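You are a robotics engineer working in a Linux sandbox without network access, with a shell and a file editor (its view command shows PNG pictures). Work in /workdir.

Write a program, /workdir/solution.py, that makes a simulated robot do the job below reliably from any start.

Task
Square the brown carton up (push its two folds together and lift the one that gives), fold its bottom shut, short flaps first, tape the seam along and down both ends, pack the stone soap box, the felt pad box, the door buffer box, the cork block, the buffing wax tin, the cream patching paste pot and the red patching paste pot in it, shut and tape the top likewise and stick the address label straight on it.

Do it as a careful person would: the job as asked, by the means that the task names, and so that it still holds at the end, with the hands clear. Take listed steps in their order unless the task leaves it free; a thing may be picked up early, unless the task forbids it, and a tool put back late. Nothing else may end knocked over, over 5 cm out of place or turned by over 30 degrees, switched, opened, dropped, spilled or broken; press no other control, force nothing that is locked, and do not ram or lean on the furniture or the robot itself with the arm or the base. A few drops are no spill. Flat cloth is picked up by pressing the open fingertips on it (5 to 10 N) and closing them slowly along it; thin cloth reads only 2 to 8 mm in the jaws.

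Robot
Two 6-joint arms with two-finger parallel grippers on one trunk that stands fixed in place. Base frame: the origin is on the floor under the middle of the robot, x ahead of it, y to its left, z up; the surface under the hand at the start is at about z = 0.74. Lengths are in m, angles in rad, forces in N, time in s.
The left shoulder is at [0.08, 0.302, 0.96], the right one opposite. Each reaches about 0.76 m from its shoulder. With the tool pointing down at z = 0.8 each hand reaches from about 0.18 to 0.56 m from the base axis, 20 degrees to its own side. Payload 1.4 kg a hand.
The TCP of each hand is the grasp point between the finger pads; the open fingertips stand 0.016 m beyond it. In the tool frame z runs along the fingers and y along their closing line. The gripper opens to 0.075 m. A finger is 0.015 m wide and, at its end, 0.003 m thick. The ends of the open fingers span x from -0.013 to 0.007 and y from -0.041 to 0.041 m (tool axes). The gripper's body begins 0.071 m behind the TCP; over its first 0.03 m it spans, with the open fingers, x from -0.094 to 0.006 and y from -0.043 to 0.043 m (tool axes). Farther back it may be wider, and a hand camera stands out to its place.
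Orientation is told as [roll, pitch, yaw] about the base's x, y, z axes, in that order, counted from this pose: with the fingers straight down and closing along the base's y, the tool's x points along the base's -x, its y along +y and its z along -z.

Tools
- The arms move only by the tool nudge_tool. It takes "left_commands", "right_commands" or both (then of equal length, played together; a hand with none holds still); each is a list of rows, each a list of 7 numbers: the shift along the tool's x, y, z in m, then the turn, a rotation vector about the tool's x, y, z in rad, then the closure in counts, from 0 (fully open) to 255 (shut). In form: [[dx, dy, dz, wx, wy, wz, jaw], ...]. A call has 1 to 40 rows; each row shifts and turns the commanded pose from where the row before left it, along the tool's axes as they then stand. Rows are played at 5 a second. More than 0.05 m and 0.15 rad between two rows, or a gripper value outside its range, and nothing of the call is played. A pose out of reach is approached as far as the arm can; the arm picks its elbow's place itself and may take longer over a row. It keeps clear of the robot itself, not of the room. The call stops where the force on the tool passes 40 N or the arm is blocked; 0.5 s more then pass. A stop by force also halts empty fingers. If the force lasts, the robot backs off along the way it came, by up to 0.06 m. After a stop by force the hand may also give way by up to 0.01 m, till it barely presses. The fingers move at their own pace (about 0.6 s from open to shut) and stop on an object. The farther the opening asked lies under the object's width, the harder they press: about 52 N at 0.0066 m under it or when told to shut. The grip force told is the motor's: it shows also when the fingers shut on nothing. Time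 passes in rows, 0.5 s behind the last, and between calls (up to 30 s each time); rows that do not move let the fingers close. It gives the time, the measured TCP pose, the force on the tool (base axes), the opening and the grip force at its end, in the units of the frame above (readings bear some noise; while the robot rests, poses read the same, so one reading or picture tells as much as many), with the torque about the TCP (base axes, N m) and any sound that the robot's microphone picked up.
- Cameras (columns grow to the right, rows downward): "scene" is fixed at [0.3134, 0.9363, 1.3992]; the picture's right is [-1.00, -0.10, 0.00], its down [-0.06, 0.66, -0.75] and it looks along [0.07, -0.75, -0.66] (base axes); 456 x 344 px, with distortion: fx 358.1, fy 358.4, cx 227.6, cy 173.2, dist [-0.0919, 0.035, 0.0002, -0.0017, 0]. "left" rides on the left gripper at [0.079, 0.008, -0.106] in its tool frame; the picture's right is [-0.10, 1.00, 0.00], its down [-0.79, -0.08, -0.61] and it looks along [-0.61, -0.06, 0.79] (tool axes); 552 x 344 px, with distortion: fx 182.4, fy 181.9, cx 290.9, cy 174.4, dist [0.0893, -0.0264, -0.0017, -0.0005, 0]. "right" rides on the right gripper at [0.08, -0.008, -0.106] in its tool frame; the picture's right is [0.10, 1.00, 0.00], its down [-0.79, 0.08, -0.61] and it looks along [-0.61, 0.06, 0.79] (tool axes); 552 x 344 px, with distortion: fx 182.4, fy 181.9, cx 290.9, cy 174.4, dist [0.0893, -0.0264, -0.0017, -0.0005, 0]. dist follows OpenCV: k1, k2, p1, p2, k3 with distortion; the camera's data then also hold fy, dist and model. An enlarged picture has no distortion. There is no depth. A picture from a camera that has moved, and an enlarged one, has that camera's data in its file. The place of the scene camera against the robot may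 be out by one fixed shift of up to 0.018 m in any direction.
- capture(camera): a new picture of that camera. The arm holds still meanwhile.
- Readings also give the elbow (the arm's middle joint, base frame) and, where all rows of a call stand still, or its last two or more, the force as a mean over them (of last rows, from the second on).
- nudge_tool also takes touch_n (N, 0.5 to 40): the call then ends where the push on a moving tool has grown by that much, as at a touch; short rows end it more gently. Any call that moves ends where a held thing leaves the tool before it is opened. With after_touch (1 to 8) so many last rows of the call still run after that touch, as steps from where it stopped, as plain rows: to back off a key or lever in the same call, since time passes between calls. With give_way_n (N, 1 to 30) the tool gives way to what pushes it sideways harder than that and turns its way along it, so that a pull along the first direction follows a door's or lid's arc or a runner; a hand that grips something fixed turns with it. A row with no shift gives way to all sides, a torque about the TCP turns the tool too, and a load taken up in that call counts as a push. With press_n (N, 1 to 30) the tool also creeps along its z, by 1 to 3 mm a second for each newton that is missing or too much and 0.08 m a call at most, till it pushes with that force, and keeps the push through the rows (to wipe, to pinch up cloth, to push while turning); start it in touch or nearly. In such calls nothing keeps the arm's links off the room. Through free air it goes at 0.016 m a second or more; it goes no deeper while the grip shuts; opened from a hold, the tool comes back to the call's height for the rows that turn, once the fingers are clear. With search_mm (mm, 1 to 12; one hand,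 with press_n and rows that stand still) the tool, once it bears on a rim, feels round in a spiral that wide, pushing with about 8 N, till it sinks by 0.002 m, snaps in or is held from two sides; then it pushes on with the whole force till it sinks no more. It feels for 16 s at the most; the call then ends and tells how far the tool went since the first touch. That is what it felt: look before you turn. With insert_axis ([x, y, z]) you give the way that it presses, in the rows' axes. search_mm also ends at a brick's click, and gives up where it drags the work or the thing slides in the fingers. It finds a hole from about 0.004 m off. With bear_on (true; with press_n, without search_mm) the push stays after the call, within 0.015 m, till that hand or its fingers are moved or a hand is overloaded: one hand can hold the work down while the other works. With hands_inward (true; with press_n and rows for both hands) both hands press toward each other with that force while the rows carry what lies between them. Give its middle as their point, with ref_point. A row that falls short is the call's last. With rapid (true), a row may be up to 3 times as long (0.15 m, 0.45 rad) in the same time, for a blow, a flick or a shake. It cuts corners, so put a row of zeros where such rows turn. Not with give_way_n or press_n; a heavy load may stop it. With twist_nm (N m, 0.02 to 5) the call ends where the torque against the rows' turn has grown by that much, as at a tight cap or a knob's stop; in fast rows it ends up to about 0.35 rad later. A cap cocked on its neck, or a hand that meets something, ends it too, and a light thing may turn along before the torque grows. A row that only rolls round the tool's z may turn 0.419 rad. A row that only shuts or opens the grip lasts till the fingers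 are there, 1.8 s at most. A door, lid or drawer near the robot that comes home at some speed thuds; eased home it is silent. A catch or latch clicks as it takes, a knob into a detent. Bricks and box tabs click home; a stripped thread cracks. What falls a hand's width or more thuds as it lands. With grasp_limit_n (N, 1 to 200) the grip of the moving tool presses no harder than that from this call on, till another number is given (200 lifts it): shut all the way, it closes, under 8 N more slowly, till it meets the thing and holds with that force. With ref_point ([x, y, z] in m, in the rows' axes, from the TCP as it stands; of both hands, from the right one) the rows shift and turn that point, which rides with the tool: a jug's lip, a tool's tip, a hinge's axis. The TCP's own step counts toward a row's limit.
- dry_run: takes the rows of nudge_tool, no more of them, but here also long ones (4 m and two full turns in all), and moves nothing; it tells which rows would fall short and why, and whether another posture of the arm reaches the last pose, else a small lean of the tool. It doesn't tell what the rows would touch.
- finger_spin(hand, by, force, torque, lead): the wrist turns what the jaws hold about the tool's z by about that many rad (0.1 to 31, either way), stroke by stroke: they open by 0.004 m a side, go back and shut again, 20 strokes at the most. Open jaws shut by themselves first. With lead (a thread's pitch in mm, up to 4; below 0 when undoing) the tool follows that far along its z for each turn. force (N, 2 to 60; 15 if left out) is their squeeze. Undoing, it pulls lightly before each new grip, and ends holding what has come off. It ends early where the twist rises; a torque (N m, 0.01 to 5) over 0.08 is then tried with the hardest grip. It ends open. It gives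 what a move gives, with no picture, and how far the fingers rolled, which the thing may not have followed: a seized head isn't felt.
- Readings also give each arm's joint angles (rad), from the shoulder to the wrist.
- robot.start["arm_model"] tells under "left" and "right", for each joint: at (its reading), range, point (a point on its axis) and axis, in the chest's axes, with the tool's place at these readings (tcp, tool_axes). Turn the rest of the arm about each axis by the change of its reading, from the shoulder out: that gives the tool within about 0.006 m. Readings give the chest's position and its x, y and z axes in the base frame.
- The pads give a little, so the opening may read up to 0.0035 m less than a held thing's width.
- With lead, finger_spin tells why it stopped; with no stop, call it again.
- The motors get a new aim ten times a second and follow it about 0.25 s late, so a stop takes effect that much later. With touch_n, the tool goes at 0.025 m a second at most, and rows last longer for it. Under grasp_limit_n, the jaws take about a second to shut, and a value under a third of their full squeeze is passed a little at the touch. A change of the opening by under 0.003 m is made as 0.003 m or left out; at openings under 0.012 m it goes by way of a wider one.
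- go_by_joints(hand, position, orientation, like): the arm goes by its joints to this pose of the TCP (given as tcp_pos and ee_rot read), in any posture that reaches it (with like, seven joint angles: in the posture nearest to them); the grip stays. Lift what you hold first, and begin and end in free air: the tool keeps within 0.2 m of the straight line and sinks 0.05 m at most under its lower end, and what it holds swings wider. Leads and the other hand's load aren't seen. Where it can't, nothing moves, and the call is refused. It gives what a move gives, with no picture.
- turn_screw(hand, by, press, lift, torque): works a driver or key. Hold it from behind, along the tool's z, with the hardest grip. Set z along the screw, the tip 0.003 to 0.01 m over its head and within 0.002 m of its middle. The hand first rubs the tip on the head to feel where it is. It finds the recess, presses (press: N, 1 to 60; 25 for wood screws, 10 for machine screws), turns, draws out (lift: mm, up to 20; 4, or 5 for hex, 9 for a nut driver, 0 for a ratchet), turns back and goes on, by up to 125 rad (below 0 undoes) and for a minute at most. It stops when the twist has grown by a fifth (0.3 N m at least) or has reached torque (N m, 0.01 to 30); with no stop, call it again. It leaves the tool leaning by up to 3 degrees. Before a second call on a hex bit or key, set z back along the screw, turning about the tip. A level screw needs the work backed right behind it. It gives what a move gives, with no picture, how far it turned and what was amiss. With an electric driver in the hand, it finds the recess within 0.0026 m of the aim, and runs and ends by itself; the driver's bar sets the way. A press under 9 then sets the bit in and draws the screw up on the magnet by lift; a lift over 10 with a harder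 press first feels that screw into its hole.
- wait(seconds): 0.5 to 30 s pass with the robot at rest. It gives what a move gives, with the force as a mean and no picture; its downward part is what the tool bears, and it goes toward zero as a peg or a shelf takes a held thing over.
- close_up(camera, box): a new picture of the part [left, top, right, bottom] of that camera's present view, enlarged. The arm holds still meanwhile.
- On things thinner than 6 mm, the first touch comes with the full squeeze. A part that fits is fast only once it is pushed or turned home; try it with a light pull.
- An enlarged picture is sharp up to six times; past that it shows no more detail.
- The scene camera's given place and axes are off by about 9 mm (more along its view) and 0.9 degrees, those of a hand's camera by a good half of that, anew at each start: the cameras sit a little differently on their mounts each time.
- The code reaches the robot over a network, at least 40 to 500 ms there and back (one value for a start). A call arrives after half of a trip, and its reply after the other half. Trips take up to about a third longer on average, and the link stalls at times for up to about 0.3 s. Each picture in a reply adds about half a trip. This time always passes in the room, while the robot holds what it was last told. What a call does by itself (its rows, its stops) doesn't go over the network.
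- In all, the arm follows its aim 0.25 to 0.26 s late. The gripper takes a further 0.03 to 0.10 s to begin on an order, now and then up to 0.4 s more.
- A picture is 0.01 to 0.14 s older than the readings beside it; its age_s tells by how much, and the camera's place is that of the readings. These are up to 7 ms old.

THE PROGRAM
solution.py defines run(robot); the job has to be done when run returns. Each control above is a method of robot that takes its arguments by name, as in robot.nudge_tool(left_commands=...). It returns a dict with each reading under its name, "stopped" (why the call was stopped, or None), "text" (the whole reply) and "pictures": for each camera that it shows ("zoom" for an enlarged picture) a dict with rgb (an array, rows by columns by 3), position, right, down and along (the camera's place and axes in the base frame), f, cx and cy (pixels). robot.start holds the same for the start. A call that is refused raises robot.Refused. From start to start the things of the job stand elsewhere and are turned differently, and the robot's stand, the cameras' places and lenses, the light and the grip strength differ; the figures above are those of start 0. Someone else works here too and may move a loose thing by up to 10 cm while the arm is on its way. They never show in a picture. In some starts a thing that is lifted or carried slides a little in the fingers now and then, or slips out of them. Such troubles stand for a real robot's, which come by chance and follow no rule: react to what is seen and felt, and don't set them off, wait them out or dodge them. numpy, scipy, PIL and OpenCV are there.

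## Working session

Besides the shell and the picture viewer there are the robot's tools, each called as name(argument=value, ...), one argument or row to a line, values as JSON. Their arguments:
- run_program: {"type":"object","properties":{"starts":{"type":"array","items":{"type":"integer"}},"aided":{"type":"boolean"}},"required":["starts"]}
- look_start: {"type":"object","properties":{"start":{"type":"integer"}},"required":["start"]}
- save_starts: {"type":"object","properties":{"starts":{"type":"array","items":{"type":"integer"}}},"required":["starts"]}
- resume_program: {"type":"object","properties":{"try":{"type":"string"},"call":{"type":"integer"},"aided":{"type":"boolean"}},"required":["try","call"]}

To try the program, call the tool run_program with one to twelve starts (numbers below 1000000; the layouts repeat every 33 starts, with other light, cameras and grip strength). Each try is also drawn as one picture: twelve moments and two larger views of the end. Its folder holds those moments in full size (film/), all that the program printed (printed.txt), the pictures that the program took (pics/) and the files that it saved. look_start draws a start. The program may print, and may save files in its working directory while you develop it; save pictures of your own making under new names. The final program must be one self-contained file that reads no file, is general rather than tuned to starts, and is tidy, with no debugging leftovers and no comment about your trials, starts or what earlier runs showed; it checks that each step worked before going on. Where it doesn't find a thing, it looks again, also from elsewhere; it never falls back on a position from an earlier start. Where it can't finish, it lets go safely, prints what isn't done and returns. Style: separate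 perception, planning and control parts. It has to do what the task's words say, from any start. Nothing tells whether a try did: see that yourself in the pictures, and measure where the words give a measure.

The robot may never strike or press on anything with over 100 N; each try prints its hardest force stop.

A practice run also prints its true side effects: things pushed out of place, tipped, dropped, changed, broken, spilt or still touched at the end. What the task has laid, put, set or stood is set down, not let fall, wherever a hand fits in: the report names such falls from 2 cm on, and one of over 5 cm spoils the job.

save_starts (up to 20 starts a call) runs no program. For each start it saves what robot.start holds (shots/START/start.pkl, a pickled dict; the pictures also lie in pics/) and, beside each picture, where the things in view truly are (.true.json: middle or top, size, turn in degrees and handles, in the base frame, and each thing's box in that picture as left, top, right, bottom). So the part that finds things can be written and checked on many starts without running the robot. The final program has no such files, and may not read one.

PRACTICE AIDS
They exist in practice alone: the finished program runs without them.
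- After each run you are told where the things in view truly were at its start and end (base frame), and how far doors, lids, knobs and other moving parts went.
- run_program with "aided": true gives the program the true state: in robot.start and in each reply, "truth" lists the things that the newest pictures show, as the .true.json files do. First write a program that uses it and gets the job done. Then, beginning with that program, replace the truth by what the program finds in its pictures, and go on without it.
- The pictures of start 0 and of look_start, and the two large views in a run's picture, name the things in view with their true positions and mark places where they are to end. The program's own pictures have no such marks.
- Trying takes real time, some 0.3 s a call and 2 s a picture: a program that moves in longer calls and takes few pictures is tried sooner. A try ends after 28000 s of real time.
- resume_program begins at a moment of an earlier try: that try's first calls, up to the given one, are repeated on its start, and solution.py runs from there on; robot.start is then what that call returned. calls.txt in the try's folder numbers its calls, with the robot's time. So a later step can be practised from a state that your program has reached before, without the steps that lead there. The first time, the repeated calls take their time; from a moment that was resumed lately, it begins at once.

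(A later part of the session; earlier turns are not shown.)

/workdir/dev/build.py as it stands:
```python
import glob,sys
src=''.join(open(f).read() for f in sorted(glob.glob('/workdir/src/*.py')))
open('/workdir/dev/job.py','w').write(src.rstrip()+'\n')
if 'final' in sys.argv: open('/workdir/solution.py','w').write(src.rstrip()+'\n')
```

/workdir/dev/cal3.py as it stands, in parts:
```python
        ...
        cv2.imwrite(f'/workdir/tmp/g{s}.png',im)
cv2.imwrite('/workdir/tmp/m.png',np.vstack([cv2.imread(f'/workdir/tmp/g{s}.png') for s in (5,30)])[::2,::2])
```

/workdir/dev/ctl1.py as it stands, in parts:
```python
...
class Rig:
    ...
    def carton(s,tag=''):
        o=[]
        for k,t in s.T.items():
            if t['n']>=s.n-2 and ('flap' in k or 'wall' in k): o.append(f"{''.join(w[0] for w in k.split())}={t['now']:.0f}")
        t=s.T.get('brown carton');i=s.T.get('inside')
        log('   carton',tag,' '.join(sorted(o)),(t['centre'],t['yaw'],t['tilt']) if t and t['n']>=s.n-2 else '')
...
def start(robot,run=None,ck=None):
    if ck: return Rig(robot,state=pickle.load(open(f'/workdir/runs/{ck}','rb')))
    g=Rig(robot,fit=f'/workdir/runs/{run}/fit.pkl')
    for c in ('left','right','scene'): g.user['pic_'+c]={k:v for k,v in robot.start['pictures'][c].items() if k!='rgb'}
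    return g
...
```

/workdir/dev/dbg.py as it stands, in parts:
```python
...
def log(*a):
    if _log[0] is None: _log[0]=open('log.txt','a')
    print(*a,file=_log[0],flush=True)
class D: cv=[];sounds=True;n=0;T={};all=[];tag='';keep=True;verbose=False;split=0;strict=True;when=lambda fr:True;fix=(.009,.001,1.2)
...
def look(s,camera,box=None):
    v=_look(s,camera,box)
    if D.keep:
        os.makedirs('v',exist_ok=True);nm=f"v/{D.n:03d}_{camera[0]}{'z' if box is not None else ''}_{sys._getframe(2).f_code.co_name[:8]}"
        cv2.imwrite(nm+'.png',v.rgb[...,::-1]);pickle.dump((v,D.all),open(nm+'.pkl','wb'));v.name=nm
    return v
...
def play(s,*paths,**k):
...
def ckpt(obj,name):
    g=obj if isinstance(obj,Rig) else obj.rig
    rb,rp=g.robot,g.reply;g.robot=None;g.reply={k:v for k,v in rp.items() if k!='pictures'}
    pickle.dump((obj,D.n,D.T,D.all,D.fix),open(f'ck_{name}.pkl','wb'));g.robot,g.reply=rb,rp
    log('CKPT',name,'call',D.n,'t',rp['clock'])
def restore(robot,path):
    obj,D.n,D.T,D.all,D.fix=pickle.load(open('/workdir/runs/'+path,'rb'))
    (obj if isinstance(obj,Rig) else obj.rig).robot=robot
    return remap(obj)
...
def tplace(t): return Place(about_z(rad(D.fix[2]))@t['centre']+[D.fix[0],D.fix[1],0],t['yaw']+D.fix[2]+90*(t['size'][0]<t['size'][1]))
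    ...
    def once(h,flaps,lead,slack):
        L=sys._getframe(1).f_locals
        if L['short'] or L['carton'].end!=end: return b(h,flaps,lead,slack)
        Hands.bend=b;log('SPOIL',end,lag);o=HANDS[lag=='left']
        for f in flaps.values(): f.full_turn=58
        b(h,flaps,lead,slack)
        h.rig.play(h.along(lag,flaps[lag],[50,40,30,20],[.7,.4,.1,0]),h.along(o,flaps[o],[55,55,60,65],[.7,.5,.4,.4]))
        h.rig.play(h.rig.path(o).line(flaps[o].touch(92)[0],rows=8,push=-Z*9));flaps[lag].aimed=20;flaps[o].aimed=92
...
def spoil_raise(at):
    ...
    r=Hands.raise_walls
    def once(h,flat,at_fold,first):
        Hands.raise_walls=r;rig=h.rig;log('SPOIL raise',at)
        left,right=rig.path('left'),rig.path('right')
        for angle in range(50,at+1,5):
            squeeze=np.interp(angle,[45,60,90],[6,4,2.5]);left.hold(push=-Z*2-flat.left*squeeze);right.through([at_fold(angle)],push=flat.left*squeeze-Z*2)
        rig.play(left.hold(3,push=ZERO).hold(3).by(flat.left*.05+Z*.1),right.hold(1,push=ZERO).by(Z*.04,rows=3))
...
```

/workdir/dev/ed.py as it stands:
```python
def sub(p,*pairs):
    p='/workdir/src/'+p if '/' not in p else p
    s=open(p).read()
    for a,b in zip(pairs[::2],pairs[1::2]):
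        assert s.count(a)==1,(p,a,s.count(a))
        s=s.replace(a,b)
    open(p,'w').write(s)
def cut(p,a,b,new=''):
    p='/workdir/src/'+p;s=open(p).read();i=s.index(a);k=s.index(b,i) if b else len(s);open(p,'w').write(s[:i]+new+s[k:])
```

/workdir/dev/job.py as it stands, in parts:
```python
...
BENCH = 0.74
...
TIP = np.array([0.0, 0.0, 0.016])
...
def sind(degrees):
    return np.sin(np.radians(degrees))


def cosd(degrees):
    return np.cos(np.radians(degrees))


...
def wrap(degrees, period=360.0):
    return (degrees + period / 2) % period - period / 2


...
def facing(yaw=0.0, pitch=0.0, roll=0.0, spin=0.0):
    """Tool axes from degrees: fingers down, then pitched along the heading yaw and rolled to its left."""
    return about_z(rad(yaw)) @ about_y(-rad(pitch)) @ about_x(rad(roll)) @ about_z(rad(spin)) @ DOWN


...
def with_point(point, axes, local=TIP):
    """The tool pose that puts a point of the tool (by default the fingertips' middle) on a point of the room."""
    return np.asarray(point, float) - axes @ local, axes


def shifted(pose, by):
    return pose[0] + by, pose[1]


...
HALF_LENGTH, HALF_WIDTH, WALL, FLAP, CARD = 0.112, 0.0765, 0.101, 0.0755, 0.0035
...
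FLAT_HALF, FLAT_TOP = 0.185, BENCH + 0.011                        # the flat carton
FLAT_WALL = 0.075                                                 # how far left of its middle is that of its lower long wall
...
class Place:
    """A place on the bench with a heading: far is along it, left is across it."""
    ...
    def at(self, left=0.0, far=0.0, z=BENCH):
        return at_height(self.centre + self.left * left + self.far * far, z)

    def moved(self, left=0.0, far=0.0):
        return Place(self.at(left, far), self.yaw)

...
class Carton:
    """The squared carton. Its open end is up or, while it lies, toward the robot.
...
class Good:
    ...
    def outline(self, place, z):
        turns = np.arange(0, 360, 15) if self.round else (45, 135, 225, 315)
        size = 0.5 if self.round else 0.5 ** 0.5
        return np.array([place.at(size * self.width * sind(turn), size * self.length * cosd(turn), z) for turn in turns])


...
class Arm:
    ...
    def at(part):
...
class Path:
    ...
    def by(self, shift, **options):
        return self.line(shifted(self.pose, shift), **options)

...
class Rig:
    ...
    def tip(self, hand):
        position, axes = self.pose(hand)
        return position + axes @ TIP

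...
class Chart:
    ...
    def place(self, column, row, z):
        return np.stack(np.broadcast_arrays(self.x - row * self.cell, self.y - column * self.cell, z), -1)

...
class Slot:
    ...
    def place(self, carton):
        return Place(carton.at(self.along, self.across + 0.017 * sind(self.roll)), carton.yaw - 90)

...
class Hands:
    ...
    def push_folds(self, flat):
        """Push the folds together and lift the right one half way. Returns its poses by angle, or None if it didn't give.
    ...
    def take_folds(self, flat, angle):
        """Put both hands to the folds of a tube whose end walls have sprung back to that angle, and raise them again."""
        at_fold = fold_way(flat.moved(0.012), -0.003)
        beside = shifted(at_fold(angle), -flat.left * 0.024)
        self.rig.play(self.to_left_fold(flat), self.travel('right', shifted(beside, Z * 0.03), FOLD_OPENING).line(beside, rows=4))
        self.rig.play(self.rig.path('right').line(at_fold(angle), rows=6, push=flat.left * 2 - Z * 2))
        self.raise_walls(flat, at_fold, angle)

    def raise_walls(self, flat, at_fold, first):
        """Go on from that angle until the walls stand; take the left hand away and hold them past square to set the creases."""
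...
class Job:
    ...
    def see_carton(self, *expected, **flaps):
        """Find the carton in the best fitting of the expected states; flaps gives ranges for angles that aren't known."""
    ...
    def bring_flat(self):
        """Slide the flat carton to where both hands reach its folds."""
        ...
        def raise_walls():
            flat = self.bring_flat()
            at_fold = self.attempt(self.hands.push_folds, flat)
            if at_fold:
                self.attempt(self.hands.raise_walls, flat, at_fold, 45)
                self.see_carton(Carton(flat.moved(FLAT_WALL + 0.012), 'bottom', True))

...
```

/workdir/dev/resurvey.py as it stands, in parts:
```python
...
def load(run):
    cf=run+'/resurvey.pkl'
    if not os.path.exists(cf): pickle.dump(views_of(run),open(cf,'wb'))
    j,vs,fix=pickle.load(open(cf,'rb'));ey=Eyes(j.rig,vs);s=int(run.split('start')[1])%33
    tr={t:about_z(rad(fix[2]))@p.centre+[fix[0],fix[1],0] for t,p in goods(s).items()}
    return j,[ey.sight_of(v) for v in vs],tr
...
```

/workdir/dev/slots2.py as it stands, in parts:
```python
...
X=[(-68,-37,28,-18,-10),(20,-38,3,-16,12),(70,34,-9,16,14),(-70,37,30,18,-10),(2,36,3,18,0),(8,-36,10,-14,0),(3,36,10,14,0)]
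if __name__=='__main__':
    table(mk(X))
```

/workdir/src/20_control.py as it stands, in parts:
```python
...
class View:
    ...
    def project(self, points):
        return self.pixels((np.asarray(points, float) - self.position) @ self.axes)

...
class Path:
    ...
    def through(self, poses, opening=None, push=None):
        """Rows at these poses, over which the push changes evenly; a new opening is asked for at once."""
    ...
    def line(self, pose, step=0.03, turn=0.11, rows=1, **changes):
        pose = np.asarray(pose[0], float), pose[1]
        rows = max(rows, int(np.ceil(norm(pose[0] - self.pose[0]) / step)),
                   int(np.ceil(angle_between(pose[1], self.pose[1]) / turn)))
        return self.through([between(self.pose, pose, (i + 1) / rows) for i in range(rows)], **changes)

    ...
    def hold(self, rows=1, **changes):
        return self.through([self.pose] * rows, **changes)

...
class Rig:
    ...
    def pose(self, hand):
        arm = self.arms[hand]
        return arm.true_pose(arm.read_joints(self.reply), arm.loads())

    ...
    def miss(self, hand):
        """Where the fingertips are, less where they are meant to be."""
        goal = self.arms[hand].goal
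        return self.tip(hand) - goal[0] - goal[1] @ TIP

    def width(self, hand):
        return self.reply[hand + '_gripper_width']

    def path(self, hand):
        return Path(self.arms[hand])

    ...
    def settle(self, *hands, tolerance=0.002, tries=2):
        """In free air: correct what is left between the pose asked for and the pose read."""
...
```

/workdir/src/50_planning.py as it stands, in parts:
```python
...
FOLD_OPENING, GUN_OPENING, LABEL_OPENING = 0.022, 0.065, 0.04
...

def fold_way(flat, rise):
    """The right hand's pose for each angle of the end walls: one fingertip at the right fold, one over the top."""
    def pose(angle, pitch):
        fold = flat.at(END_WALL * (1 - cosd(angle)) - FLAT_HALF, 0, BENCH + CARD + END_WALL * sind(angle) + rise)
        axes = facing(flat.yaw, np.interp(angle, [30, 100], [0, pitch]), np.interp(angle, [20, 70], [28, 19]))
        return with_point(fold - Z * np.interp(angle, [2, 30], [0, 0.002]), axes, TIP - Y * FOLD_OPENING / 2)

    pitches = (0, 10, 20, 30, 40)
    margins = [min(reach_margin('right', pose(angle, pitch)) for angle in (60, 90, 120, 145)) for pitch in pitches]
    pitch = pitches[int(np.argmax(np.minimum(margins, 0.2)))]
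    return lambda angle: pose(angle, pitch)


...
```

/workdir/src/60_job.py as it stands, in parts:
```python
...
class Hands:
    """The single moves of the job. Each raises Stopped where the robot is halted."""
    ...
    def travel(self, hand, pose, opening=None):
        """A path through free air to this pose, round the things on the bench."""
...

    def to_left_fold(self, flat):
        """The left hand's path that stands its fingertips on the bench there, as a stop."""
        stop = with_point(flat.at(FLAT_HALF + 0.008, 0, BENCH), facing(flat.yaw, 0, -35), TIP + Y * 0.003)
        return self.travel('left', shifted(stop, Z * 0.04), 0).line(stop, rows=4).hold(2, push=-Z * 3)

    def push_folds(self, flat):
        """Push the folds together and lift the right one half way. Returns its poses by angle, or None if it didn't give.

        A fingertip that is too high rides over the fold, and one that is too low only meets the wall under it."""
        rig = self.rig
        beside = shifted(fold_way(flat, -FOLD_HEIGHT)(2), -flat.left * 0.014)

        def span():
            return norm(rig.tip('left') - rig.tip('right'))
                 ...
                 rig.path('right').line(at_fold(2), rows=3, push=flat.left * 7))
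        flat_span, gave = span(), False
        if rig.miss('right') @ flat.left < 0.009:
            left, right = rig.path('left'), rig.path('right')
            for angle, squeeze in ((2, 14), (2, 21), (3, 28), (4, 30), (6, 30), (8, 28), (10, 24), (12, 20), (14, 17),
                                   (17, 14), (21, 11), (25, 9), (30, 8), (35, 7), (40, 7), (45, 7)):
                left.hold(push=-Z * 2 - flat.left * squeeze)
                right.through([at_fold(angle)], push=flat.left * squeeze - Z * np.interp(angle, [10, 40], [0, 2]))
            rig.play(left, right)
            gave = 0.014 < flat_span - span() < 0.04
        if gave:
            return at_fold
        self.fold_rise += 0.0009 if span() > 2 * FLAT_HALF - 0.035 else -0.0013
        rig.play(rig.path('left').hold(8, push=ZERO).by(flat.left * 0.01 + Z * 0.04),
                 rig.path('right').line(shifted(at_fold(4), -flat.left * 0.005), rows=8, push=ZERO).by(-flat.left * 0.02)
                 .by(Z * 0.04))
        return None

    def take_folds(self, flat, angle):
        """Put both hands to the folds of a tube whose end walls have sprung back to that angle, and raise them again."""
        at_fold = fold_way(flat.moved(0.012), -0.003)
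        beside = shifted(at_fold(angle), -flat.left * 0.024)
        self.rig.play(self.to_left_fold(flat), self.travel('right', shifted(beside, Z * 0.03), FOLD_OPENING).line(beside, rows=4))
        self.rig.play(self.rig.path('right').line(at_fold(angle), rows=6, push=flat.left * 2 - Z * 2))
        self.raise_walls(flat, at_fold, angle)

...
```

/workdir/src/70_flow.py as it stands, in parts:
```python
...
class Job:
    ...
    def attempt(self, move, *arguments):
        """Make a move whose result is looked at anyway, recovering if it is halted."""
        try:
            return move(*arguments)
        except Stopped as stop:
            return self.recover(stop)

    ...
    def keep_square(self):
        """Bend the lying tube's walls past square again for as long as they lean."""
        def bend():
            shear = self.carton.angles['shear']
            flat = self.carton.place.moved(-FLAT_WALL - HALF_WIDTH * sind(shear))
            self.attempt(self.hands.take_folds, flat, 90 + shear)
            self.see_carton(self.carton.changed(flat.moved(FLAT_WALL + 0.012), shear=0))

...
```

```bash
cd /workdir; cat >> dev/dbg.py <<'EOF'
def fold_each(s,tag,hs):
    kp=D.keep;D.keep=False;s.look('scene');D.keep=kp
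    t=D.T['brown carton'];p=Place(t['centre'],wrap(t['yaw']+90,180));W=90-shear()
    fold=p.at(-.112-.15*cosd(W),0,BENCH+CARD/2+.15*sind(W));pos,R=s.pose('right');low=pos+R@(TIP-Y*s.width('right')/2)
    f=lambda v:[round(float(x)*1e3) for x in(v@p.left,v@p.far,v[2])]
    log(f'#{D.n}',tag,'W%.1f'%W,'y%.0f'%(p.centre[1]*1e3),'R',f(low-fold),'L',f(s.tip('left')-p.at(.112)),'pushR',s.arms['right'].push.round(0),'eR',f(s.miss('right')),'eL',f(s.miss('left')))
EOF
cat > solution.py <<'EOF'
import sys; sys.path.insert(0,'/workdir/dev')
from dbg import *
def run(robot):
    spoil_raise(90)
    j=restore(robot,'102_start74/ck_01.pkl')
    flat=j.bring_flat();at=j.hands.push_folds(flat)
    j.hands.raise_walls(flat,at,45)
    j.see_carton(Carton(flat.moved(FLAT_WALL + 0.012), 'bottom', True))
    ckpt(j,'low')
    D.verbose=('take_folds','raise_walls');D.split=2;D.each=fold_each
    shear = j.carton.angles['shear']
    flat = j.carton.place.moved(-FLAT_WALL - HALF_WIDTH * sind(shear))
    j.hands.take_folds(flat,90+shear)
EOF
```

```text
(no output)
```

resume_program(
  try="102_start74",
  call=87,
  aided=true,
)

```text
start 74: the program ran to its end; ended at 318 s after 90 calls; force stops 0; side effects: none; picture: runs/106_start74/film.png
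truly, at the start (base frame, m): brown carton middle [0.469, 0.079, 0.742], turned -86.0 degrees; stone soap box middle [0.368, 0.382, 0.754], turned -13.0 degrees; brown carton inside top [0.425, 0.076, 0.818], turned -86.0 degrees; felt pad box middle [0.638, 0.483, 0.756], turned 155.0 degrees; door buffer box middle [0.584, 0.264, 0.752], turned -91.0 degrees; cork block middle [0.435, 0.488, 0.753], turned -109.0 degrees; buffing wax tin middle [0.378, 0.244, 0.755], turned 117.0 degrees; patching paste pot middle [0.503, 0.267, 0.76], turned -116.0 degrees; patching paste pot middle [0.715, 0.302, 0.76], turned 93.0 degrees; address label middle [0.58, -0.426, 0.815], turned -118.0 degrees; brown carton back bottom flap middle [0.391, -0.076, 0.751], turned to 0.0 degrees (shut 90.0, open 0.0); brown carton front bottom flap middle [0.381, 0.073, 0.742], turned to 0.0 degrees (shut 90.0, open 0.0); brown carton left bottom flap middle [0.382, 0.109, 0.748], turned to 0.0 degrees (shut 90.0, open 0.0); brown carton back wall middle [0.479, -0.07, 0.751], turned to 178.0 degrees (shut 90.0, open 0.0); brown carton left wall middle [0.467, 0.114, 0.748], turned to 2.0 degrees (shut 90.0, open 0.0); brown carton back top flap middle [0.568, -0.064, 0.751], turned to 0.0 degrees (shut 90.0, open 0.0)
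truly, at the end (base frame, m): brown carton middle [0.463, 0.11, 0.742], turned -94.0 degrees; stone soap box middle [0.368, 0.382, 0.754], turned -13.0 degrees; brown carton inside top [0.418, 0.113, 0.818], turned -94.0 degrees; felt pad box middle [0.638, 0.483, 0.756], turned 155.0 degrees; door buffer box middle [0.451, 0.352, 0.752], turned 78.0 degrees; cork block middle [0.435, 0.488, 0.753], turned -109.0 degrees; buffing wax tin middle [0.531, 0.354, 0.755], turned 135.0 degrees; patching paste pot middle [0.502, 0.294, 0.76], turned -110.0 degrees; patching paste pot middle [0.715, 0.302, 0.76], turned 93.0 degrees; address label middle [0.58, -0.426, 0.815], turned -118.0 degrees; brown carton back wall middle [0.452, -0.036, 0.778], turned to 167.5 degrees (shut 90.0, open 0.0); brown carton back bottom flap middle [0.364, -0.03, 0.778], turned to 0.0 degrees (shut 90.0, open 0.0); brown carton back top flap middle [0.541, -0.042, 0.778], turned to 0.0 degrees (shut 90.0, open 0.0); brown carton right wall middle [0.45, -0.073, 0.758], turned to 12.5 degrees (shut 90.0, open 0.0); brown carton left wall middle [0.465, 0.147, 0.762], turned to 12.5 degrees (shut 90.0, open 0.0); brown carton right bottom flap middle [0.365, -0.067, 0.758], turned to -0.0 degrees (shut 90.0, open 0.0)
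truly, parts that move: brown carton back bottom flap turns from 90 (shut) to 0 (open) degrees: 0 at the start, 0 to 0 on the way, 0 at the end; brown carton front bottom flap turns from 90 (shut) to 0 (open) degrees: 0 at the start, 0 to 1.1 on the way, 0.8 at the end; brown carton left bottom flap turns from 90 (shut) to 0 (open) degrees: 0 at the start, 0 to 0 on the way, -0 at the end; brown carton back wall turns from 90 (shut) to 0 (open) degrees: 178 at the start, 127.5 to 178 on the way, 167.5 at the end; brown carton left wall turns from 90 (shut) to 0 (open) degrees: 2 at the start, 2 to 52.5 on the way, 12.5 at the end; brown carton back top flap turns from 90 (shut) to 0 (open) degrees: 0 at the start, 0 to 0 on the way, 0 at the end; brown carton left top flap turns from 90 (shut) to 0 (open) degrees: 0 at the start, 0 to 0.1 on the way, 0.1 at the end; brown carton front top flap turns from 90 (shut) to 0 (open) degrees: 0 at the start, 0 to 0.6 on the way, 0.6 at the end
```

```bash
cd /workdir; cat runs/106_start74/log.txt | cut -c1-180; cat runs/106_start74/printed.txt
```

```text
#90 still flat 1.12/v0.86 (468,7,5.8) d4,1 z0
#95 still flat 1.14/v0.84 (467,1,3.8) d18,4 z0
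#102 push_folds 0.0 True z-2.0 [-2 -1 -2] s353 [ 7 10 12] s321 W=52.5 |[467, 80, 743] y-86 t0
SPOIL raise 90
#106 t=219 see<run bottom lying (452,49,-3.2) s-58 0.47/e0.24/v0.91 1.01/e0.62/v0.88 err(65,2,0.4) W=30.9 |[457, 113, 742] y-93 t0
CKPT low call 106 t 218.7
#108  .2 W30.9 y113 R [-63, -108, 164] L [-27, -123, 224] pushR [0. 0. 0.] eR [1, -1, 4] eL [2, 0, -2]
#110  .4 W30.9 y113 R [-49, -76, 122] L [-17, -82, 175] pushR [0. 0. 0.] eR [-1, 0, 0] eL [0, 0, -1]
#112  .6 W30.9 y113 R [-31, -44, 86] L [-8, -42, 126] pushR [0. 0. 0.] eR [1, 3, 2] eL [-1, -1, -3]
#114  .8 W30.9 y113 R [-15, -15, 51] L [5, -5, 79] pushR [0. 0. 0.] eR [2, 3, 4] eL [1, -3, -2]
#116  .10 W30.9 y113 R [-7, -4, 25] L [3, -6, 38] pushR [0. 0. 0.] eR [1, 0, 3] eL [0, -5, -4]
#118  .12 W30.9 y113 R [-6, -1, 12] L [3, -5, 19] pushR [0. 0. 0.] eR [2, 2, 6] eL [0, -3, -3]
#120  .14 W30.9 y113 R [-6, -1, 4] L [-2, -2, 16] pushR [0. 0. 0.] eR [2, 3, 5] eL [-6, -1, 14]
#122  .16 W30.9 y113 R [-6, -1, 4] L [-2, -1, 15] pushR [0. 0. 0.] eR [2, 3, 5] eL [-6, 0, 13]
#124  .2 W30.9 y113 R [2, -1, 4] L [-2, -1, 15] pushR [ 0.  1. -1.] eR [2, 2, 5] eL [-6, 0, 13]
#126  .4 W30.6 y116 R [8, 0, 5] L [-5, -1, 15] pushR [ 0.  1. -1.] eR [3, 3, 5] eL [-6, 0, 13]
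#128  .6 W29.5 y118 R [19, -1, 5] L [-7, -1, 15] pushR [ 0.  2. -2.] eR [6, 2, 3] eL [-6, 0, 13]
#130  .2 W19.6 y115 R [70, -3, 54] L [-19, -3, 13] pushR [ 0.  6. -2.] eR [28, -1, 10] eL [-21, -3, 11]
#132  .4 W16.5 y115 R [83, -6, 70] L [-19, -2, 12] pushR [ 0.  5. -3.] eR [22, -4, 1] eL [-21, -2, 11]
#134  .6 W16.2 y115 R [97, -9, 78] L [-18, -2, 12] pushR [ 0.  4. -4.] eR [16, -7, -6] eL [-20, -2, 10]
#136  .8 W15.8 y115 R [113, -14, 82] L [-18, -2, 12] pushR [ 0.  4. -5.] eR [10, -12, -14] eL [-19, -2, 10]
#138  .10 W15.3 y115 R [131, -18, 85] L [-18, -2, 11] pushR [ 0.  3. -6.] eR [5, -17, -19] eL [-20, -2, 10]
#140  .12 W12.7 y115 R [148, -24, 89] L [-17, -2, 11] pushR [ 0.  3. -8.] eR [-4, -22, -25] eL [-19, -2, 9]
#142  .14 W12.2 y115 R [156, -27, 88] L [-17, -2, 11] pushR [ 0.  2. -9.] eR [-8, -25, -28] eL [-19, -2, 9]
#144  .2 W12.5 y116 R [155, -27, 87] L [6, -3, 9] pushR [ 0.  2. -9.] eR [-8, -25, -27] eL [-5, -2, 1]
#146  .4 W12.5 y116 R [155, -27, 87] L [26, -5, 30] pushR [ 0.  2. -9.] eR [-8, -25, -28] eL [0, -5, -5]
#148  .6 W12.5 y116 R [155, -27, 87] L [46, -3, 80] pushR [ 0.  2. -9.] eR [-8, -25, -28] eL [1, -3, -1]
#150  .8 W12.5 y116 R [155, -27, 87] L [66, -3, 125] pushR [ 0.  2. -9.] eR [-8, -25, -28] eL [0, -2, -4]
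#152  .10 W12.5 y116 R [155, -27, 87] L [76, -2, 149] pushR [ 0.  2. -9.] eR [-8, -25, -28] eL [0, -2, -3]
#154  .2 W12.5 y116 R [173, -30, 81] L [76, -3, 149] pushR [ 0.  2. -8.] eR [-12, -28, -32] eL [0, -2, -3]
#156  .4 W12.5 y116 R [197, -25, 76] L [76, -3, 149] pushR [ 0.  1. -7.] eR [-12, -23, -29] eL [0, -2, -3]
#158  .6 W12.5 y116 R [220, -22, 71] L [76, -3, 149] pushR [ 0.  1. -6.] eR [-11, -20, -25] eL [0, -2, -3]
#160  .8 W12.5 y116 R [239, -19, 59] L [76, -3, 149] pushR [ 0.  0. -5.] eR [-12, -17, -23] eL [0, -2, -3]
#162  .10 W12.5 y116 R [253, -17, 45] L [76, -3, 149] pushR [ 0.  0. -4.] eR [-16, -15, -21] eL [0, -2, -3]
#165  .2 W12.5 y116 R [245, -14, 48] L [77, -3, 149] pushR [ 0.  0. -4.] eR [-14, -12, -28] eL [1, -2, -3]
#167  .4 W12.5 y116 R [226, -9, 74] L [77, -3, 148] pushR [ 0.  0. -3.] eR [-10, -7, -19] eL [1, -2, -4]
#169  .6 W12.5 y116 R [204, -8, 91] L [77, -3, 148] pushR [ 0.  0. -2.] eR [-7, -6, -14] eL [1, -2, -4]
#171  .8 W12.5 y116 R [178, -7, 104] L [77, -3, 148] pushR [ 0.  0. -2.] eR [-5, -5, -8] eL [1, -2, -4]
#173  .10 W12.5 y116 R [183, -2, 112] L [77, -3, 148] pushR [0. 0. 0.] eR [0, 0, 0] eL [1, -2, -4]
#175  .12 W12.5 y116 R [176, -2, 130] L [77, -3, 148] pushR [0. 0. 0.] eR [2, 0, 3] eL [1, -2, -3]
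#177  .14 W12.5 y116 R [166, -2, 145] L [77, -3, 148] pushR [0. 0. 0.] eR [2, 0, 3] eL [1, -2, -3]
```

```bash
cd /workdir/dev; cat > /tmp/e1.py <<'EOF'
from ed import *
cut('60_job.py',"    def to_left_fold(","    def push_folds(",'''    def to_left_fold(self, flat, lean=35):
        """The left hand's path that stands its fingertips on the bench there, as a stop."""
        stop = fold_stop(flat, lean)
        return self.travel('left', shifted(stop, Z * 0.04), 0).line(stop, rows=4).hold(2, push=-Z * 3)

''')
cut('60_job.py',"    def take_folds(","        rig.play(left, right)\n        rig.play(rig.path('left').by(flat.left * 0.015",'''    def take_folds(self, start, flat, angle):
        """Push a tube whose end walls have sprung back to that angle to the flat carton's place, and raise them again."""
        rig = self.rig
        at_fold = fold_way(flat.moved(0.012), -0.006)
        beside = shifted(at_fold(angle), -flat.left * 0.015)
        rig.play(self.to_left_fold(start, np.interp(angle, [30, 70], [12, 35])).line(fold_stop(flat), step=0.008, turn=0.06),
                 self.travel('right', shifted(beside, Z * 0.04), FOLD_OPENING))
        rig.settle('right')
        rig.play(rig.path('right').line(beside, rows=5).hold(3, push=-Z * 2).line(at_fold(angle), rows=5, push=(flat.left - Z) * 2))
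        self.raise_walls(flat, at_fold, angle, angle)

    def raise_walls(self, flat, at_fold, first, rest=0):
        """Go on from the first angle until the walls stand; take the left hand away and hold them past square to set the creases."""
        rig = self.rig
        left, right = rig.path('left'), rig.path('right')
        for angle in np.linspace(first, 92, int((92 - first) / 5) + 2)[1:]:
            squeeze = max(2, np.interp(angle, [10, 21, 30, 45, 60, 90], [20, 11, 8, 6, 4, 2.5]) * min(1, (angle - rest) / 20))
            left.hold(push=-Z * 2 - flat.left * squeeze)
            right.through([at_fold(angle)], push=flat.left * squeeze - Z * np.interp(angle, [40, 75, 90], [2, 5.5, 9]))
''')
sub('50_planning.py','def fold_way(','''def fold_stop(flat, lean=35):
    """The left hand's shut fingertips on the bench, just beside the left fold."""
    return with_point(flat.at(FLAT_HALF + 0.008, 0, BENCH), facing(flat.yaw, 0, -lean), TIP + Y * 0.003)


def fold_way(''')
sub('70_flow.py','''            flat = self.carton.place.moved(-FLAT_WALL - HALF_WIDTH * sind(shear))
            self.attempt(self.hands.take_folds, flat, 90 + shear)
''','''            start = self.carton.place.moved(-FLAT_WALL - HALF_WIDTH * sind(shear))
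            flat = start.moved(min(0, (self.stations.flat.centre - start.centre) @ start.left) - 0.008)
            self.attempt(self.hands.take_folds, start, flat, 90 + shear)
''')
s=open('/workdir/dev/dbg.py').read()
s=s.replace("def once(h,flat,at_fold,first):\n        Hands.raise_walls=r","def once(h,flat,at_fold,first,rest=0):\n        Hands.raise_walls=r")
open('/workdir/dev/dbg.py','w').write(s)
EOF
PYTHONPATH=. python3 /tmp/e1.py; python3 build.py
cat > ../solution.py <<'EOF'
import sys; sys.path.insert(0,'/workdir/dev')
from dbg import *
def run(robot):
    j=restore(robot,'106_start74/ck_low.pkl')
    D.verbose=('take_folds','raise_walls');D.split=4;D.each=fold_each
    j.keep_square()
EOF
```

```text
(no output)
```

resume_program(
  try="106_start74",
  call=106,
  aided=true,
)

```text
start 74: the program ran to its end; ended at 294 s after 54 calls; force stops 0; side effects: none; picture: runs/107_start74/film.png
truly, at the start (base frame, m): brown carton middle [0.469, 0.079, 0.742], turned -86.0 degrees; stone soap box middle [0.368, 0.382, 0.754], turned -13.0 degrees; brown carton inside top [0.425, 0.076, 0.818], turned -86.0 degrees; felt pad box middle [0.638, 0.483, 0.756], turned 155.0 degrees; door buffer box middle [0.584, 0.264, 0.752], turned -91.0 degrees; cork block middle [0.435, 0.488, 0.753], turned -109.0 degrees; buffing wax tin middle [0.378, 0.244, 0.755], turned 117.0 degrees; patching paste pot middle [0.503, 0.267, 0.76], turned -116.0 degrees; patching paste pot middle [0.715, 0.302, 0.76], turned 93.0 degrees; address label middle [0.58, -0.426, 0.815], turned -118.0 degrees; brown carton back bottom flap middle [0.391, -0.076, 0.751], turned to 0.0 degrees (shut 90.0, open 0.0); brown carton front bottom flap middle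 [0.381, 0.073, 0.742], turned to 0.0 degrees (shut 90.0, open 0.0); brown carton left bottom flap middle [0.382, 0.109, 0.748], turned to 0.0 degrees (shut 90.0, open 0.0); brown carton back wall middle [0.479, -0.07, 0.751], turned to 178.0 degrees (shut 90.0, open 0.0); brown carton left wall middle [0.467, 0.114, 0.748], turned to 2.0 degrees (shut 90.0, open 0.0); brown carton back top flap middle [0.568, -0.064, 0.751], turned to 0.0 degrees (shut 90.0, open 0.0)
truly, at the end (base frame, m): brown carton middle [0.457, 0.042, 0.742], turned -96.0 degrees; stone soap box middle [0.368, 0.382, 0.754], turned -13.0 degrees; felt pad box middle [0.638, 0.483, 0.756], turned 155.0 degrees; door buffer box middle [0.451, 0.352, 0.752], turned 78.0 degrees; cork block middle [0.435, 0.488, 0.753], turned -109.0 degrees; buffing wax tin middle [0.531, 0.354, 0.755], turned 135.0 degrees; patching paste pot middle [0.502, 0.269, 0.76], turned -117.0 degrees; patching paste pot middle [0.715, 0.302, 0.76], turned 93.0 degrees; address label middle [0.58, -0.426, 0.815], turned -118.0 degrees; brown carton back bottom flap middle [0.369, 0.058, 0.895], turned to 0.0 degrees (shut 90.0, open 0.0); brown carton left bottom flap middle [0.384, 0.165, 0.819], turned to 0.0 degrees (shut 90.0, open 0.0); brown carton back wall middle [0.458, 0.049, 0.895], turned to 87.5 degrees (shut 90.0, open 0.0); brown carton right bottom flap middle [0.362, -0.057, 0.819], turned to -0.0 degrees (shut 90.0, open 0.0); brown carton left wall middle [0.468, 0.157, 0.819], turned to 92.5 degrees (shut 90.0, open 0.0); brown carton right wall middle [0.446, -0.066, 0.819], turned to 92.5 degrees (shut 90.0, open 0.0); brown carton back top flap middle [0.546, 0.04, 0.895], turned to 0.0 degrees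 (shut 90.0, open 0.0)
truly, parts that move: brown carton back bottom flap turns from 90 (shut) to 0 (open) degrees: 0 at the start, 0 to 0 on the way, 0 at the end; brown carton front bottom flap turns from 90 (shut) to 0 (open) degrees: 0 at the start, 0 to 1.1 on the way, 1.1 at the end; brown carton left bottom flap turns from 90 (shut) to 0 (open) degrees: 0 at the start, 0 to 0 on the way, 0 at the end; brown carton back wall turns from 90 (shut) to 0 (open) degrees: 178 at the start, 45 to 178 on the way, 87.5 at the end; brown carton left wall turns from 90 (shut) to 0 (open) degrees: 2 at the start, 2 to 135 on the way, 92.5 at the end; brown carton back top flap turns from 90 (shut) to 0 (open) degrees: 0 at the start, 0 to 0 on the way, 0 at the end; brown carton left top flap turns from 90 (shut) to 0 (open) degrees: 0 at the start, 0 to 0.1 on the way, 0.1 at the end; brown carton front top flap turns from 90 (shut) to 0 (open) degrees: 0 at the start, 0 to 0.6 on the way, 0.6 at the end
```

```bash
cd /workdir; cat runs/107_start74/log.txt | cut -c1-180; cat runs/107_start74/printed.txt
```

```text
#108  .4 W30.9 y113 R [-69, -78, 127] L [-21, -85, 157] pushR [0. 0. 0.] eR [2, -1, 3] eL [-2, -1, -3]
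#110  .8 W30.9 y113 R [-63, -17, 55] L [2, -7, 35] pushR [0. 0. 0.] eR [-1, 2, 2] eL [-1, -5, -6]
#112  .12 W30.9 y113 R [-62, -1, 40] L [2, -6, 5] pushR [0. 0. 0.] eR [-1, 3, 4] eL [-1, -4, 5]
#114  .16 W30.9 y113 R [-62, -1, 40] L [-1, -4, 0] pushR [0. 0. 0.] eR [-1, 3, 4] eL [13, -2, -1]
#116  .20 W30.4 y95 R [-43, 1, 41] L [-3, -4, 0] pushR [0. 0. 0.] eR [-1, 3, 4] eL [28, 2, -1]
#118  .24 W30.2 y82 R [-30, 3, 42] L [-2, -5, 1] pushR [0. 0. 0.] eR [-1, 3, 4] eL [25, 5, -1]
#119 t=234 take_folds R[441,-184,878] e[3,1,4] F[0,0,2] w22 W=30.2 |[461,82,742] y-95 t0
#120 t=235 take_folds R[439,-185,875] e[0,-1,1] F[-1,0,2] w22 W=30.2 |[461,82,742] y-95 t0
#122  .4 W30.2 y82 R [-29, 1, 6] L [-3, -5, 1] pushR [0. 0. 0.] eR [0, 1, 0] eL [24, 5, -1]
#124  .8 W30.2 y82 R [-30, 1, -6] L [-3, -5, 1] pushR [ 0.  0. -2.] eR [-1, 0, -3] eL [24, 5, -1]
#126  .12 W30.2 y82 R [-13, -1, -5] L [-3, -5, 1] pushR [ 0.  2. -2.] eR [4, -1, -3] eL [24, 4, -1]
#128  .16 W30.2 y82 R [-9, -1, -4] L [-3, -5, 1] pushR [ 0.  2. -2.] eR [5, -1, -2] eL [24, 4, -1]
#130  .4 W46.9 y76 R [4, -4, -2] L [-4, -5, 1] pushR [ 0.  5. -3.] eR [7, -3, -2] eL [17, 5, 0]
#132  .8 W61.1 y76 R [3, -5, -2] L [-4, -5, 1] pushR [ 0.  4. -5.] eR [-5, -2, -4] eL [17, 5, 0]
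#134  .12 W81.4 y76 R [2, -5, -1] L [-3, -5, 1] pushR [ 0.  3. -8.] eR [-3, 0, 4] eL [18, 5, 0]
#136  .16 W88.6 y75 R [1, -4, 0] L [-2, -5, 1] pushR [ 0.  2. -9.] eR [2, 0, 6] eL [18, 5, 0]
#138  .4 W88.0 y75 R [4, -3, 0] L [6, -12, 29] pushR [ 0.  2. -9.] eR [3, 0, 6] eL [1, -1, -6]
#140  .8 W88.2 y76 R [3, -3, 0] L [47, -12, 122] pushR [ 0.  2. -9.] eR [3, 1, 6] eL [3, -1, -6]
#142  .12 W88.3 y76 R [3, -3, 0] L [56, -12, 147] pushR [ 0.  2. -9.] eR [4, 0, 6] eL [2, 0, -4]
#144  .4 W110.7 y76 R [-1, -5, -4] L [56, -12, 148] pushR [ 0.  1. -7.] eR [11, -1, 2] eL [2, -1, -4]
#146  .8 W132.1 y74 R [-4, -5, -3] L [58, -10, 148] pushR [ 0.  0. -5.] eR [11, -1, -2] eL [2, -1, -3]
#148  .12 W135.0 y74 R [-4, -8, -4] L [58, -11, 149] pushR [ 0.  0. -4.] eR [-1, -2, 8] eL [2, -1, -3]
#151  .4 W132.7 y49 R [-6, -4, -1] L [84, -6, 150] pushR [ 0.  0. -3.] eR [-1, -4, -12] eL [2, 0, -2]
#153  .8 W112.1 y48 R [-7, -5, -3] L [85, -6, 150] pushR [ 0.  0. -2.] eR [5, -6, -5] eL [2, 0, -1]
#155  .12 W102.3 y48 R [4, -4, 4] L [85, -6, 150] pushR [0. 0. 0.] eR [1, -5, -6] eL [2, 0, -2]
#157  .16 W92.5 y48 R [19, -3, 17] L [85, -6, 150] pushR [0. 0. 0.] eR [2, -5, -4] eL [3, 0, -1]
#160 t=293 see<bend bottom lying (453,50,-4.8) s4 0.72/e0.59/v0.91 err(-2,-0,-0.1) |[453, 48, 742] y-95 t0
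```

```bash
cd /workdir/dev; cat > /tmp/e1.py <<'EOF'
from ed import *
cut('60_job.py',"        at_fold = fold_way(flat.moved(0.012), -0.006)\n","        rig.play(rig.path('right').line(beside, rows=5).hold(3",'''        rig.play(self.to_left_fold(start, np.interp(angle, [30, 70], [12, 35]))
                 .line(fold_stop(flat), step=0.008, turn=0.06, rows=3, push=-(Z + flat.left) * 2))
        flat = flat.moved(rig.miss('left') @ flat.left)
        at_fold = fold_way(flat.moved(0.012), -0.006)
        beside = shifted(at_fold(angle), -flat.left * 0.015)
        rig.play(rig.path('left').line(fold_stop(flat), rows=2, push=-Z * 3), self.travel('right', shifted(beside, Z * 0.04), FOLD_OPENING))
        rig.settle('right')
''')
EOF
PYTHONPATH=. python3 /tmp/e1.py; python3 build.py; sed -n '/def take_folds/,/def raise_walls/p' ../src/60_job.py; grep -v "^fix" ../runs/102_start76/log.txt | cut -c1-200 | sed -n '/CKPT 06/,$p' | head -70
```

```text
    def take_folds(self, start, flat, angle):
        """Push a tube whose end walls have sprung back to that angle to the flat carton's place, and raise them again."""
        rig = self.rig
        rig.play(self.to_left_fold(start, np.interp(angle, [30, 70], [12, 35]))
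                 .line(fold_stop(flat), step=0.008, turn=0.06, rows=3, push=-(Z + flat.left) * 2))
        flat = flat.moved(rig.miss('left') @ flat.left)
        at_fold = fold_way(flat.moved(0.012), -0.006)
        beside = shifted(at_fold(angle), -flat.left * 0.015)
        rig.play(rig.path('left').line(fold_stop(flat), rows=2, push=-Z * 3), self.travel('right', shifted(beside, Z * 0.04), FOLD_OPENING))
        rig.settle('right')
        rig.play(rig.path('right').line(beside, rows=5).hold(3, push=-Z * 2).line(at_fold(angle), rows=5, push=(flat.left - Z) * 2))
        self.raise_walls(flat, at_fold, angle, angle)

    def raise_walls(self, flat, at_fold, first, rest=0):
CKPT 06 call 248 t 695.2
#257 t=715 see<slide top  (456,27,23.4)  0.64/e0.57/v0.98 0.64/e0.57/v0.98 err(5,2,0.2) |[525, 63, 792] y-66 t90
#271 t=746 see<bend top  (456,31,23.6) l-51 r-51 0.71/e0.56/v0.98 err(2,0,-0.1) ltf=-52 rtf=-50 |[525, 63, 792] y-66 t90
#274 still stone soa 1.17/v1.00 (504,525,-21.5) d3,-0 z0
#277 lift stone soa True w48 turn0 p27 r0 a0 s-9
#281 put [2 1 0]
#283 in_slot 1.16/v0.61 d8,-5
#286 t=779 see<move_good top  (457,30,23.6) l-51 r-51 0.70/e0.55/v0.98 err(3,-1,-0.1) ltf=-52 rtf=-50 |[525, 63, 792] y-66 t90
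#290 still felt pad  1.01/v0.98 (469,616,-92.8) d8,-2 z0
#295 lift felt pad  True w43 turn180 p12 r0 a0 s9
#300 put [ 3 -2  6]
#302 in_slot 1.01/v0.48 d8,-4
#305 t=818 see<move_good top  (456,31,23.7) l-51 r-51 0.69/e0.54/v0.98 err(2,0,-0.2) ltf=-52 rtf=-50 |[525, 63, 792] y-66 t90
#309 still door buff 1.14/v1.00 (471,400,-6.4) d4,-0 z0
#313 lift door buff True w39 turn0 p-9 r0 a15 s12
#316 put [ 2 -2  3]
#318 in_slot 1.49/v0.58 d3,-2
#321 t=851 see<move_good top  (455,31,23.5) l-51 r-51 0.70/e0.54/v0.98 err(1,1,-0.0) ltf=-52 rtf=-50 |[525, 63, 792] y-66 t90
#325 still cork bloc 0.63/v0.96 (691,352,-55.2) d19,22 z4
#325 SEARCH cork block
#328  found True (687,343,-53.2)
#334 t=873 see<move_good top  (460,27,22.8) l-51 r-51 0.43/e0.34/v0.96 0.43/e0.34/v0.96 0.66/e0.56/v0.93 err(7,-3,0.7) ltf=-52 rtf=-50 |[525, 63, 792] y-66 t90
#338 still cork bloc 0.73/v0.83 (723,314,-50.1) d46,3 z16
#344 t=888 see<move_good top  (461,26,22.5) l-51 r-51 0.44/e0.30/v0.96 0.44/e0.30/v0.96 0.69/e0.58/v0.91 err(8,-3,1.0) ltf=-52 rtf=-50 |[525, 63, 792] y-66 t90
#348 still cork bloc 0.76/v1.00 (703,322,-48.4) d22,2 z12
#351 t=900 see<move_good top  (452,31,23.7) l-51 r-51 0.69/e0.55/v0.98 err(0,4,-0.2) ltf=-52 rtf=-50 |[525, 63, 792] y-66 t90
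#355 still cork bloc 0.63/v0.89 (718,331,-51.3) d17,-3 z4
#355 SEARCH cork block
#358  found True (693,339,-52.4)
#364 t=922 see<move_good top  (460,26,22.8) l-51 r-51 0.48/e0.34/v0.90 0.48/e0.34/v0.90 0.69/e0.58/v0.90 err(8,-2,0.7) ltf=-52 rtf=-50 |[525, 63, 792] y-66 t90
  STOP #365 carry_good:2352 stopped in row 11 (left hand): the force on the tool passed its limit at 40 N (the readings are from after the stop); the commanded pose is now the me
#365 t=927     L[689,351,807] e[0,0,0] F[1,1,3] w70 ltf=-52 rtf=-50 |[525,63,792] y-66 t90
#369 still cork bloc 0.64/v0.94 (714,341,-51.3) d21,1 z0
#369 SEARCH cork block
#372  found True (720,339,125.8)
#378 t=946 see<move_good top  (461,26,22.8) l-51 r-51 0.38/e0.28/v0.97 0.38/e0.28/v0.97 0.65/e0.54/v0.92 err(8,-3,0.7) ltf=-52 rtf=-50 |[525, 63, 792] y-66 t90
#382 still cork bloc 0.74/v1.00 (727,339,124.7) d7,-1 z8
#386 still cork bloc 0.57/v1.00 (712,350,134.0) d19,9 z-4
#386 SEARCH cork block
#389  found True (714,339,-56.0)
#395 t=971 see<move_good top  (460,27,22.6) l-51 r-51 0.38/e0.29/v0.98 0.38/e0.30/v0.97 0.65/e0.55/v0.94 err(7,-3,1.0) ltf=-52 rtf=-50 |[525, 63, 792] y-66 t90
#399 still cork bloc 0.73/v0.83 (757,305,-40.2) d54,16 z8
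#403 still cork bloc 0.65/v0.89 (729,343,-46.7) d47,-7 z4
#403 SEARCH cork block
#406  found True (742,339,125.1)
#410 still cork bloc 0.62/v1.00 (736,328,141.9) d13,17 z4
#410 SEARCH cork block
#413  found True (791,337,119.8)
#419 t=1008 see<move_good top  (459,27,22.9) l-51 r-51 0.34/e0.27/v0.97 0.34/e0.27/v0.97 0.67/e0.57/v0.94 err(6,-1,0.7) ltf=-52 rtf=-50 |[525, 63, 792] y-66 t90
#423 tug
#423 SEARCH cork block
  STOP #427 search:2278 stopped in row 2 (left hand): the force on the tool passed its limit at 40 N (the readings are from after the stop); the commanded pose is now the mea
#427 t=1032     L[579,322,950] e[0,0,0] F[1,0,-2] w3 ltf=-52 rtf=-50 |[525,63,792] y-66 t90
#443  found False (731,334,119.8)
FAILED 7 pack Trouble("the cork block can't be found") 
#444 back_off
```

```bash
cd /workdir/dev; ls ../runs/102_start76/v | grep pkl | awk -F_ '$1>=320' | tr '\n' ' '; cat > t_ov.py <<'EOF'
from dbg import *
import glob
def overlay(run,names,fix,scale=1.5):
    D.fix=fix;ims=[]
    for nm in names:
        f=glob.glob(f'../runs/{run}/v/{nm}*.pkl')[0];v,T=pickle.load(open(f,'rb'))
        im=cv2.resize(v.rgb[...,::-1].copy(),None,fx=scale,fy=scale,interpolation=cv2.INTER_CUBIC)
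        for t in T:
            g=[g for g in GOODS if t['name'] in g.name]
            if not g or 'centre' not in t: continue
            g=g[0];p=tplace(t);z=t['centre'][2]+t['size'][2]/2
            px=(v.project(g.outline(p,z))+.5)*scale-.5
            cv2.polylines(im,[np.int32(px*16)],True,(0,255,0),1,cv2.LINE_AA,4)
        cv2.putText(im,nm+' q'+str(np.degrees(v.joints).round().astype(int)),(5,15),0,.5,(0,0,255),1)
        ims.append(im)
    return ims
if __name__=='__main__':
    ims=overlay('102_start76',sys.argv[1:],(-0.0106,-0.0015,2.53),1.3)
    rows=[np.hstack(ims[i:i+2]) for i in range(0,len(ims),2)]
    cv2.imwrite('/workdir/tmp/m.png',np.vstack(rows))
EOF
python3 t_ov.py 325_l 328_l 338_l 348_l 399_l 413_l
```

```text
320_lz_see_cart.pkl 321_rz_see_cart.pkl 325_l_still_th.pkl 328_l_search.pkl 330_lz_see_cart.pkl 331_rz_see_cart.pkl 333_lz_see_cart.pkl 334_rz_see_cart.pkl 338_l_still_th.pkl 340_lz_see_cart.pkl 341_rz_see_cart.pkl 343_lz_see_cart.pkl 344_rz_see_cart.pkl 348_l_still_th.pkl 350_lz_see_cart.pkl 351_rz_see_cart.pkl 355_l_still_th.pkl 358_l_search.pkl 360_lz_see_cart.pkl 361_rz_see_cart.pkl 363_lz_see_cart.pkl 364_rz_see_cart.pkl 369_l_still_th.pkl 372_l_search.pkl 374_lz_see_cart.pkl 375_rz_see_cart.pkl 377_lz_see_cart.pkl 378_rz_see_cart.pkl 382_l_still_th.pkl 386_l_still_th.pkl 389_l_search.pkl 391_lz_see_cart.pkl 392_rz_see_cart.pkl 394_lz_see_cart.pkl 395_rz_see_cart.pkl 399_l_still_th.pkl 403_l_still_th.pkl 406_l_search.pkl 410_l_still_th.pkl 413_l_search.pkl 415_lz_see_cart.pkl 416_rz_see_cart.pkl 418_lz_see_cart.pkl 419_rz_see_cart.pkl 426_l_search.pkl 429_l_search.pkl 431_l_search.pkl 433_l_search.pkl 435_l_search.pkl 437_l_search.pkl 439_l_search.pkl 441_l_search.pkl 443_l_search.pkl 444_s_run.pkl 
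```

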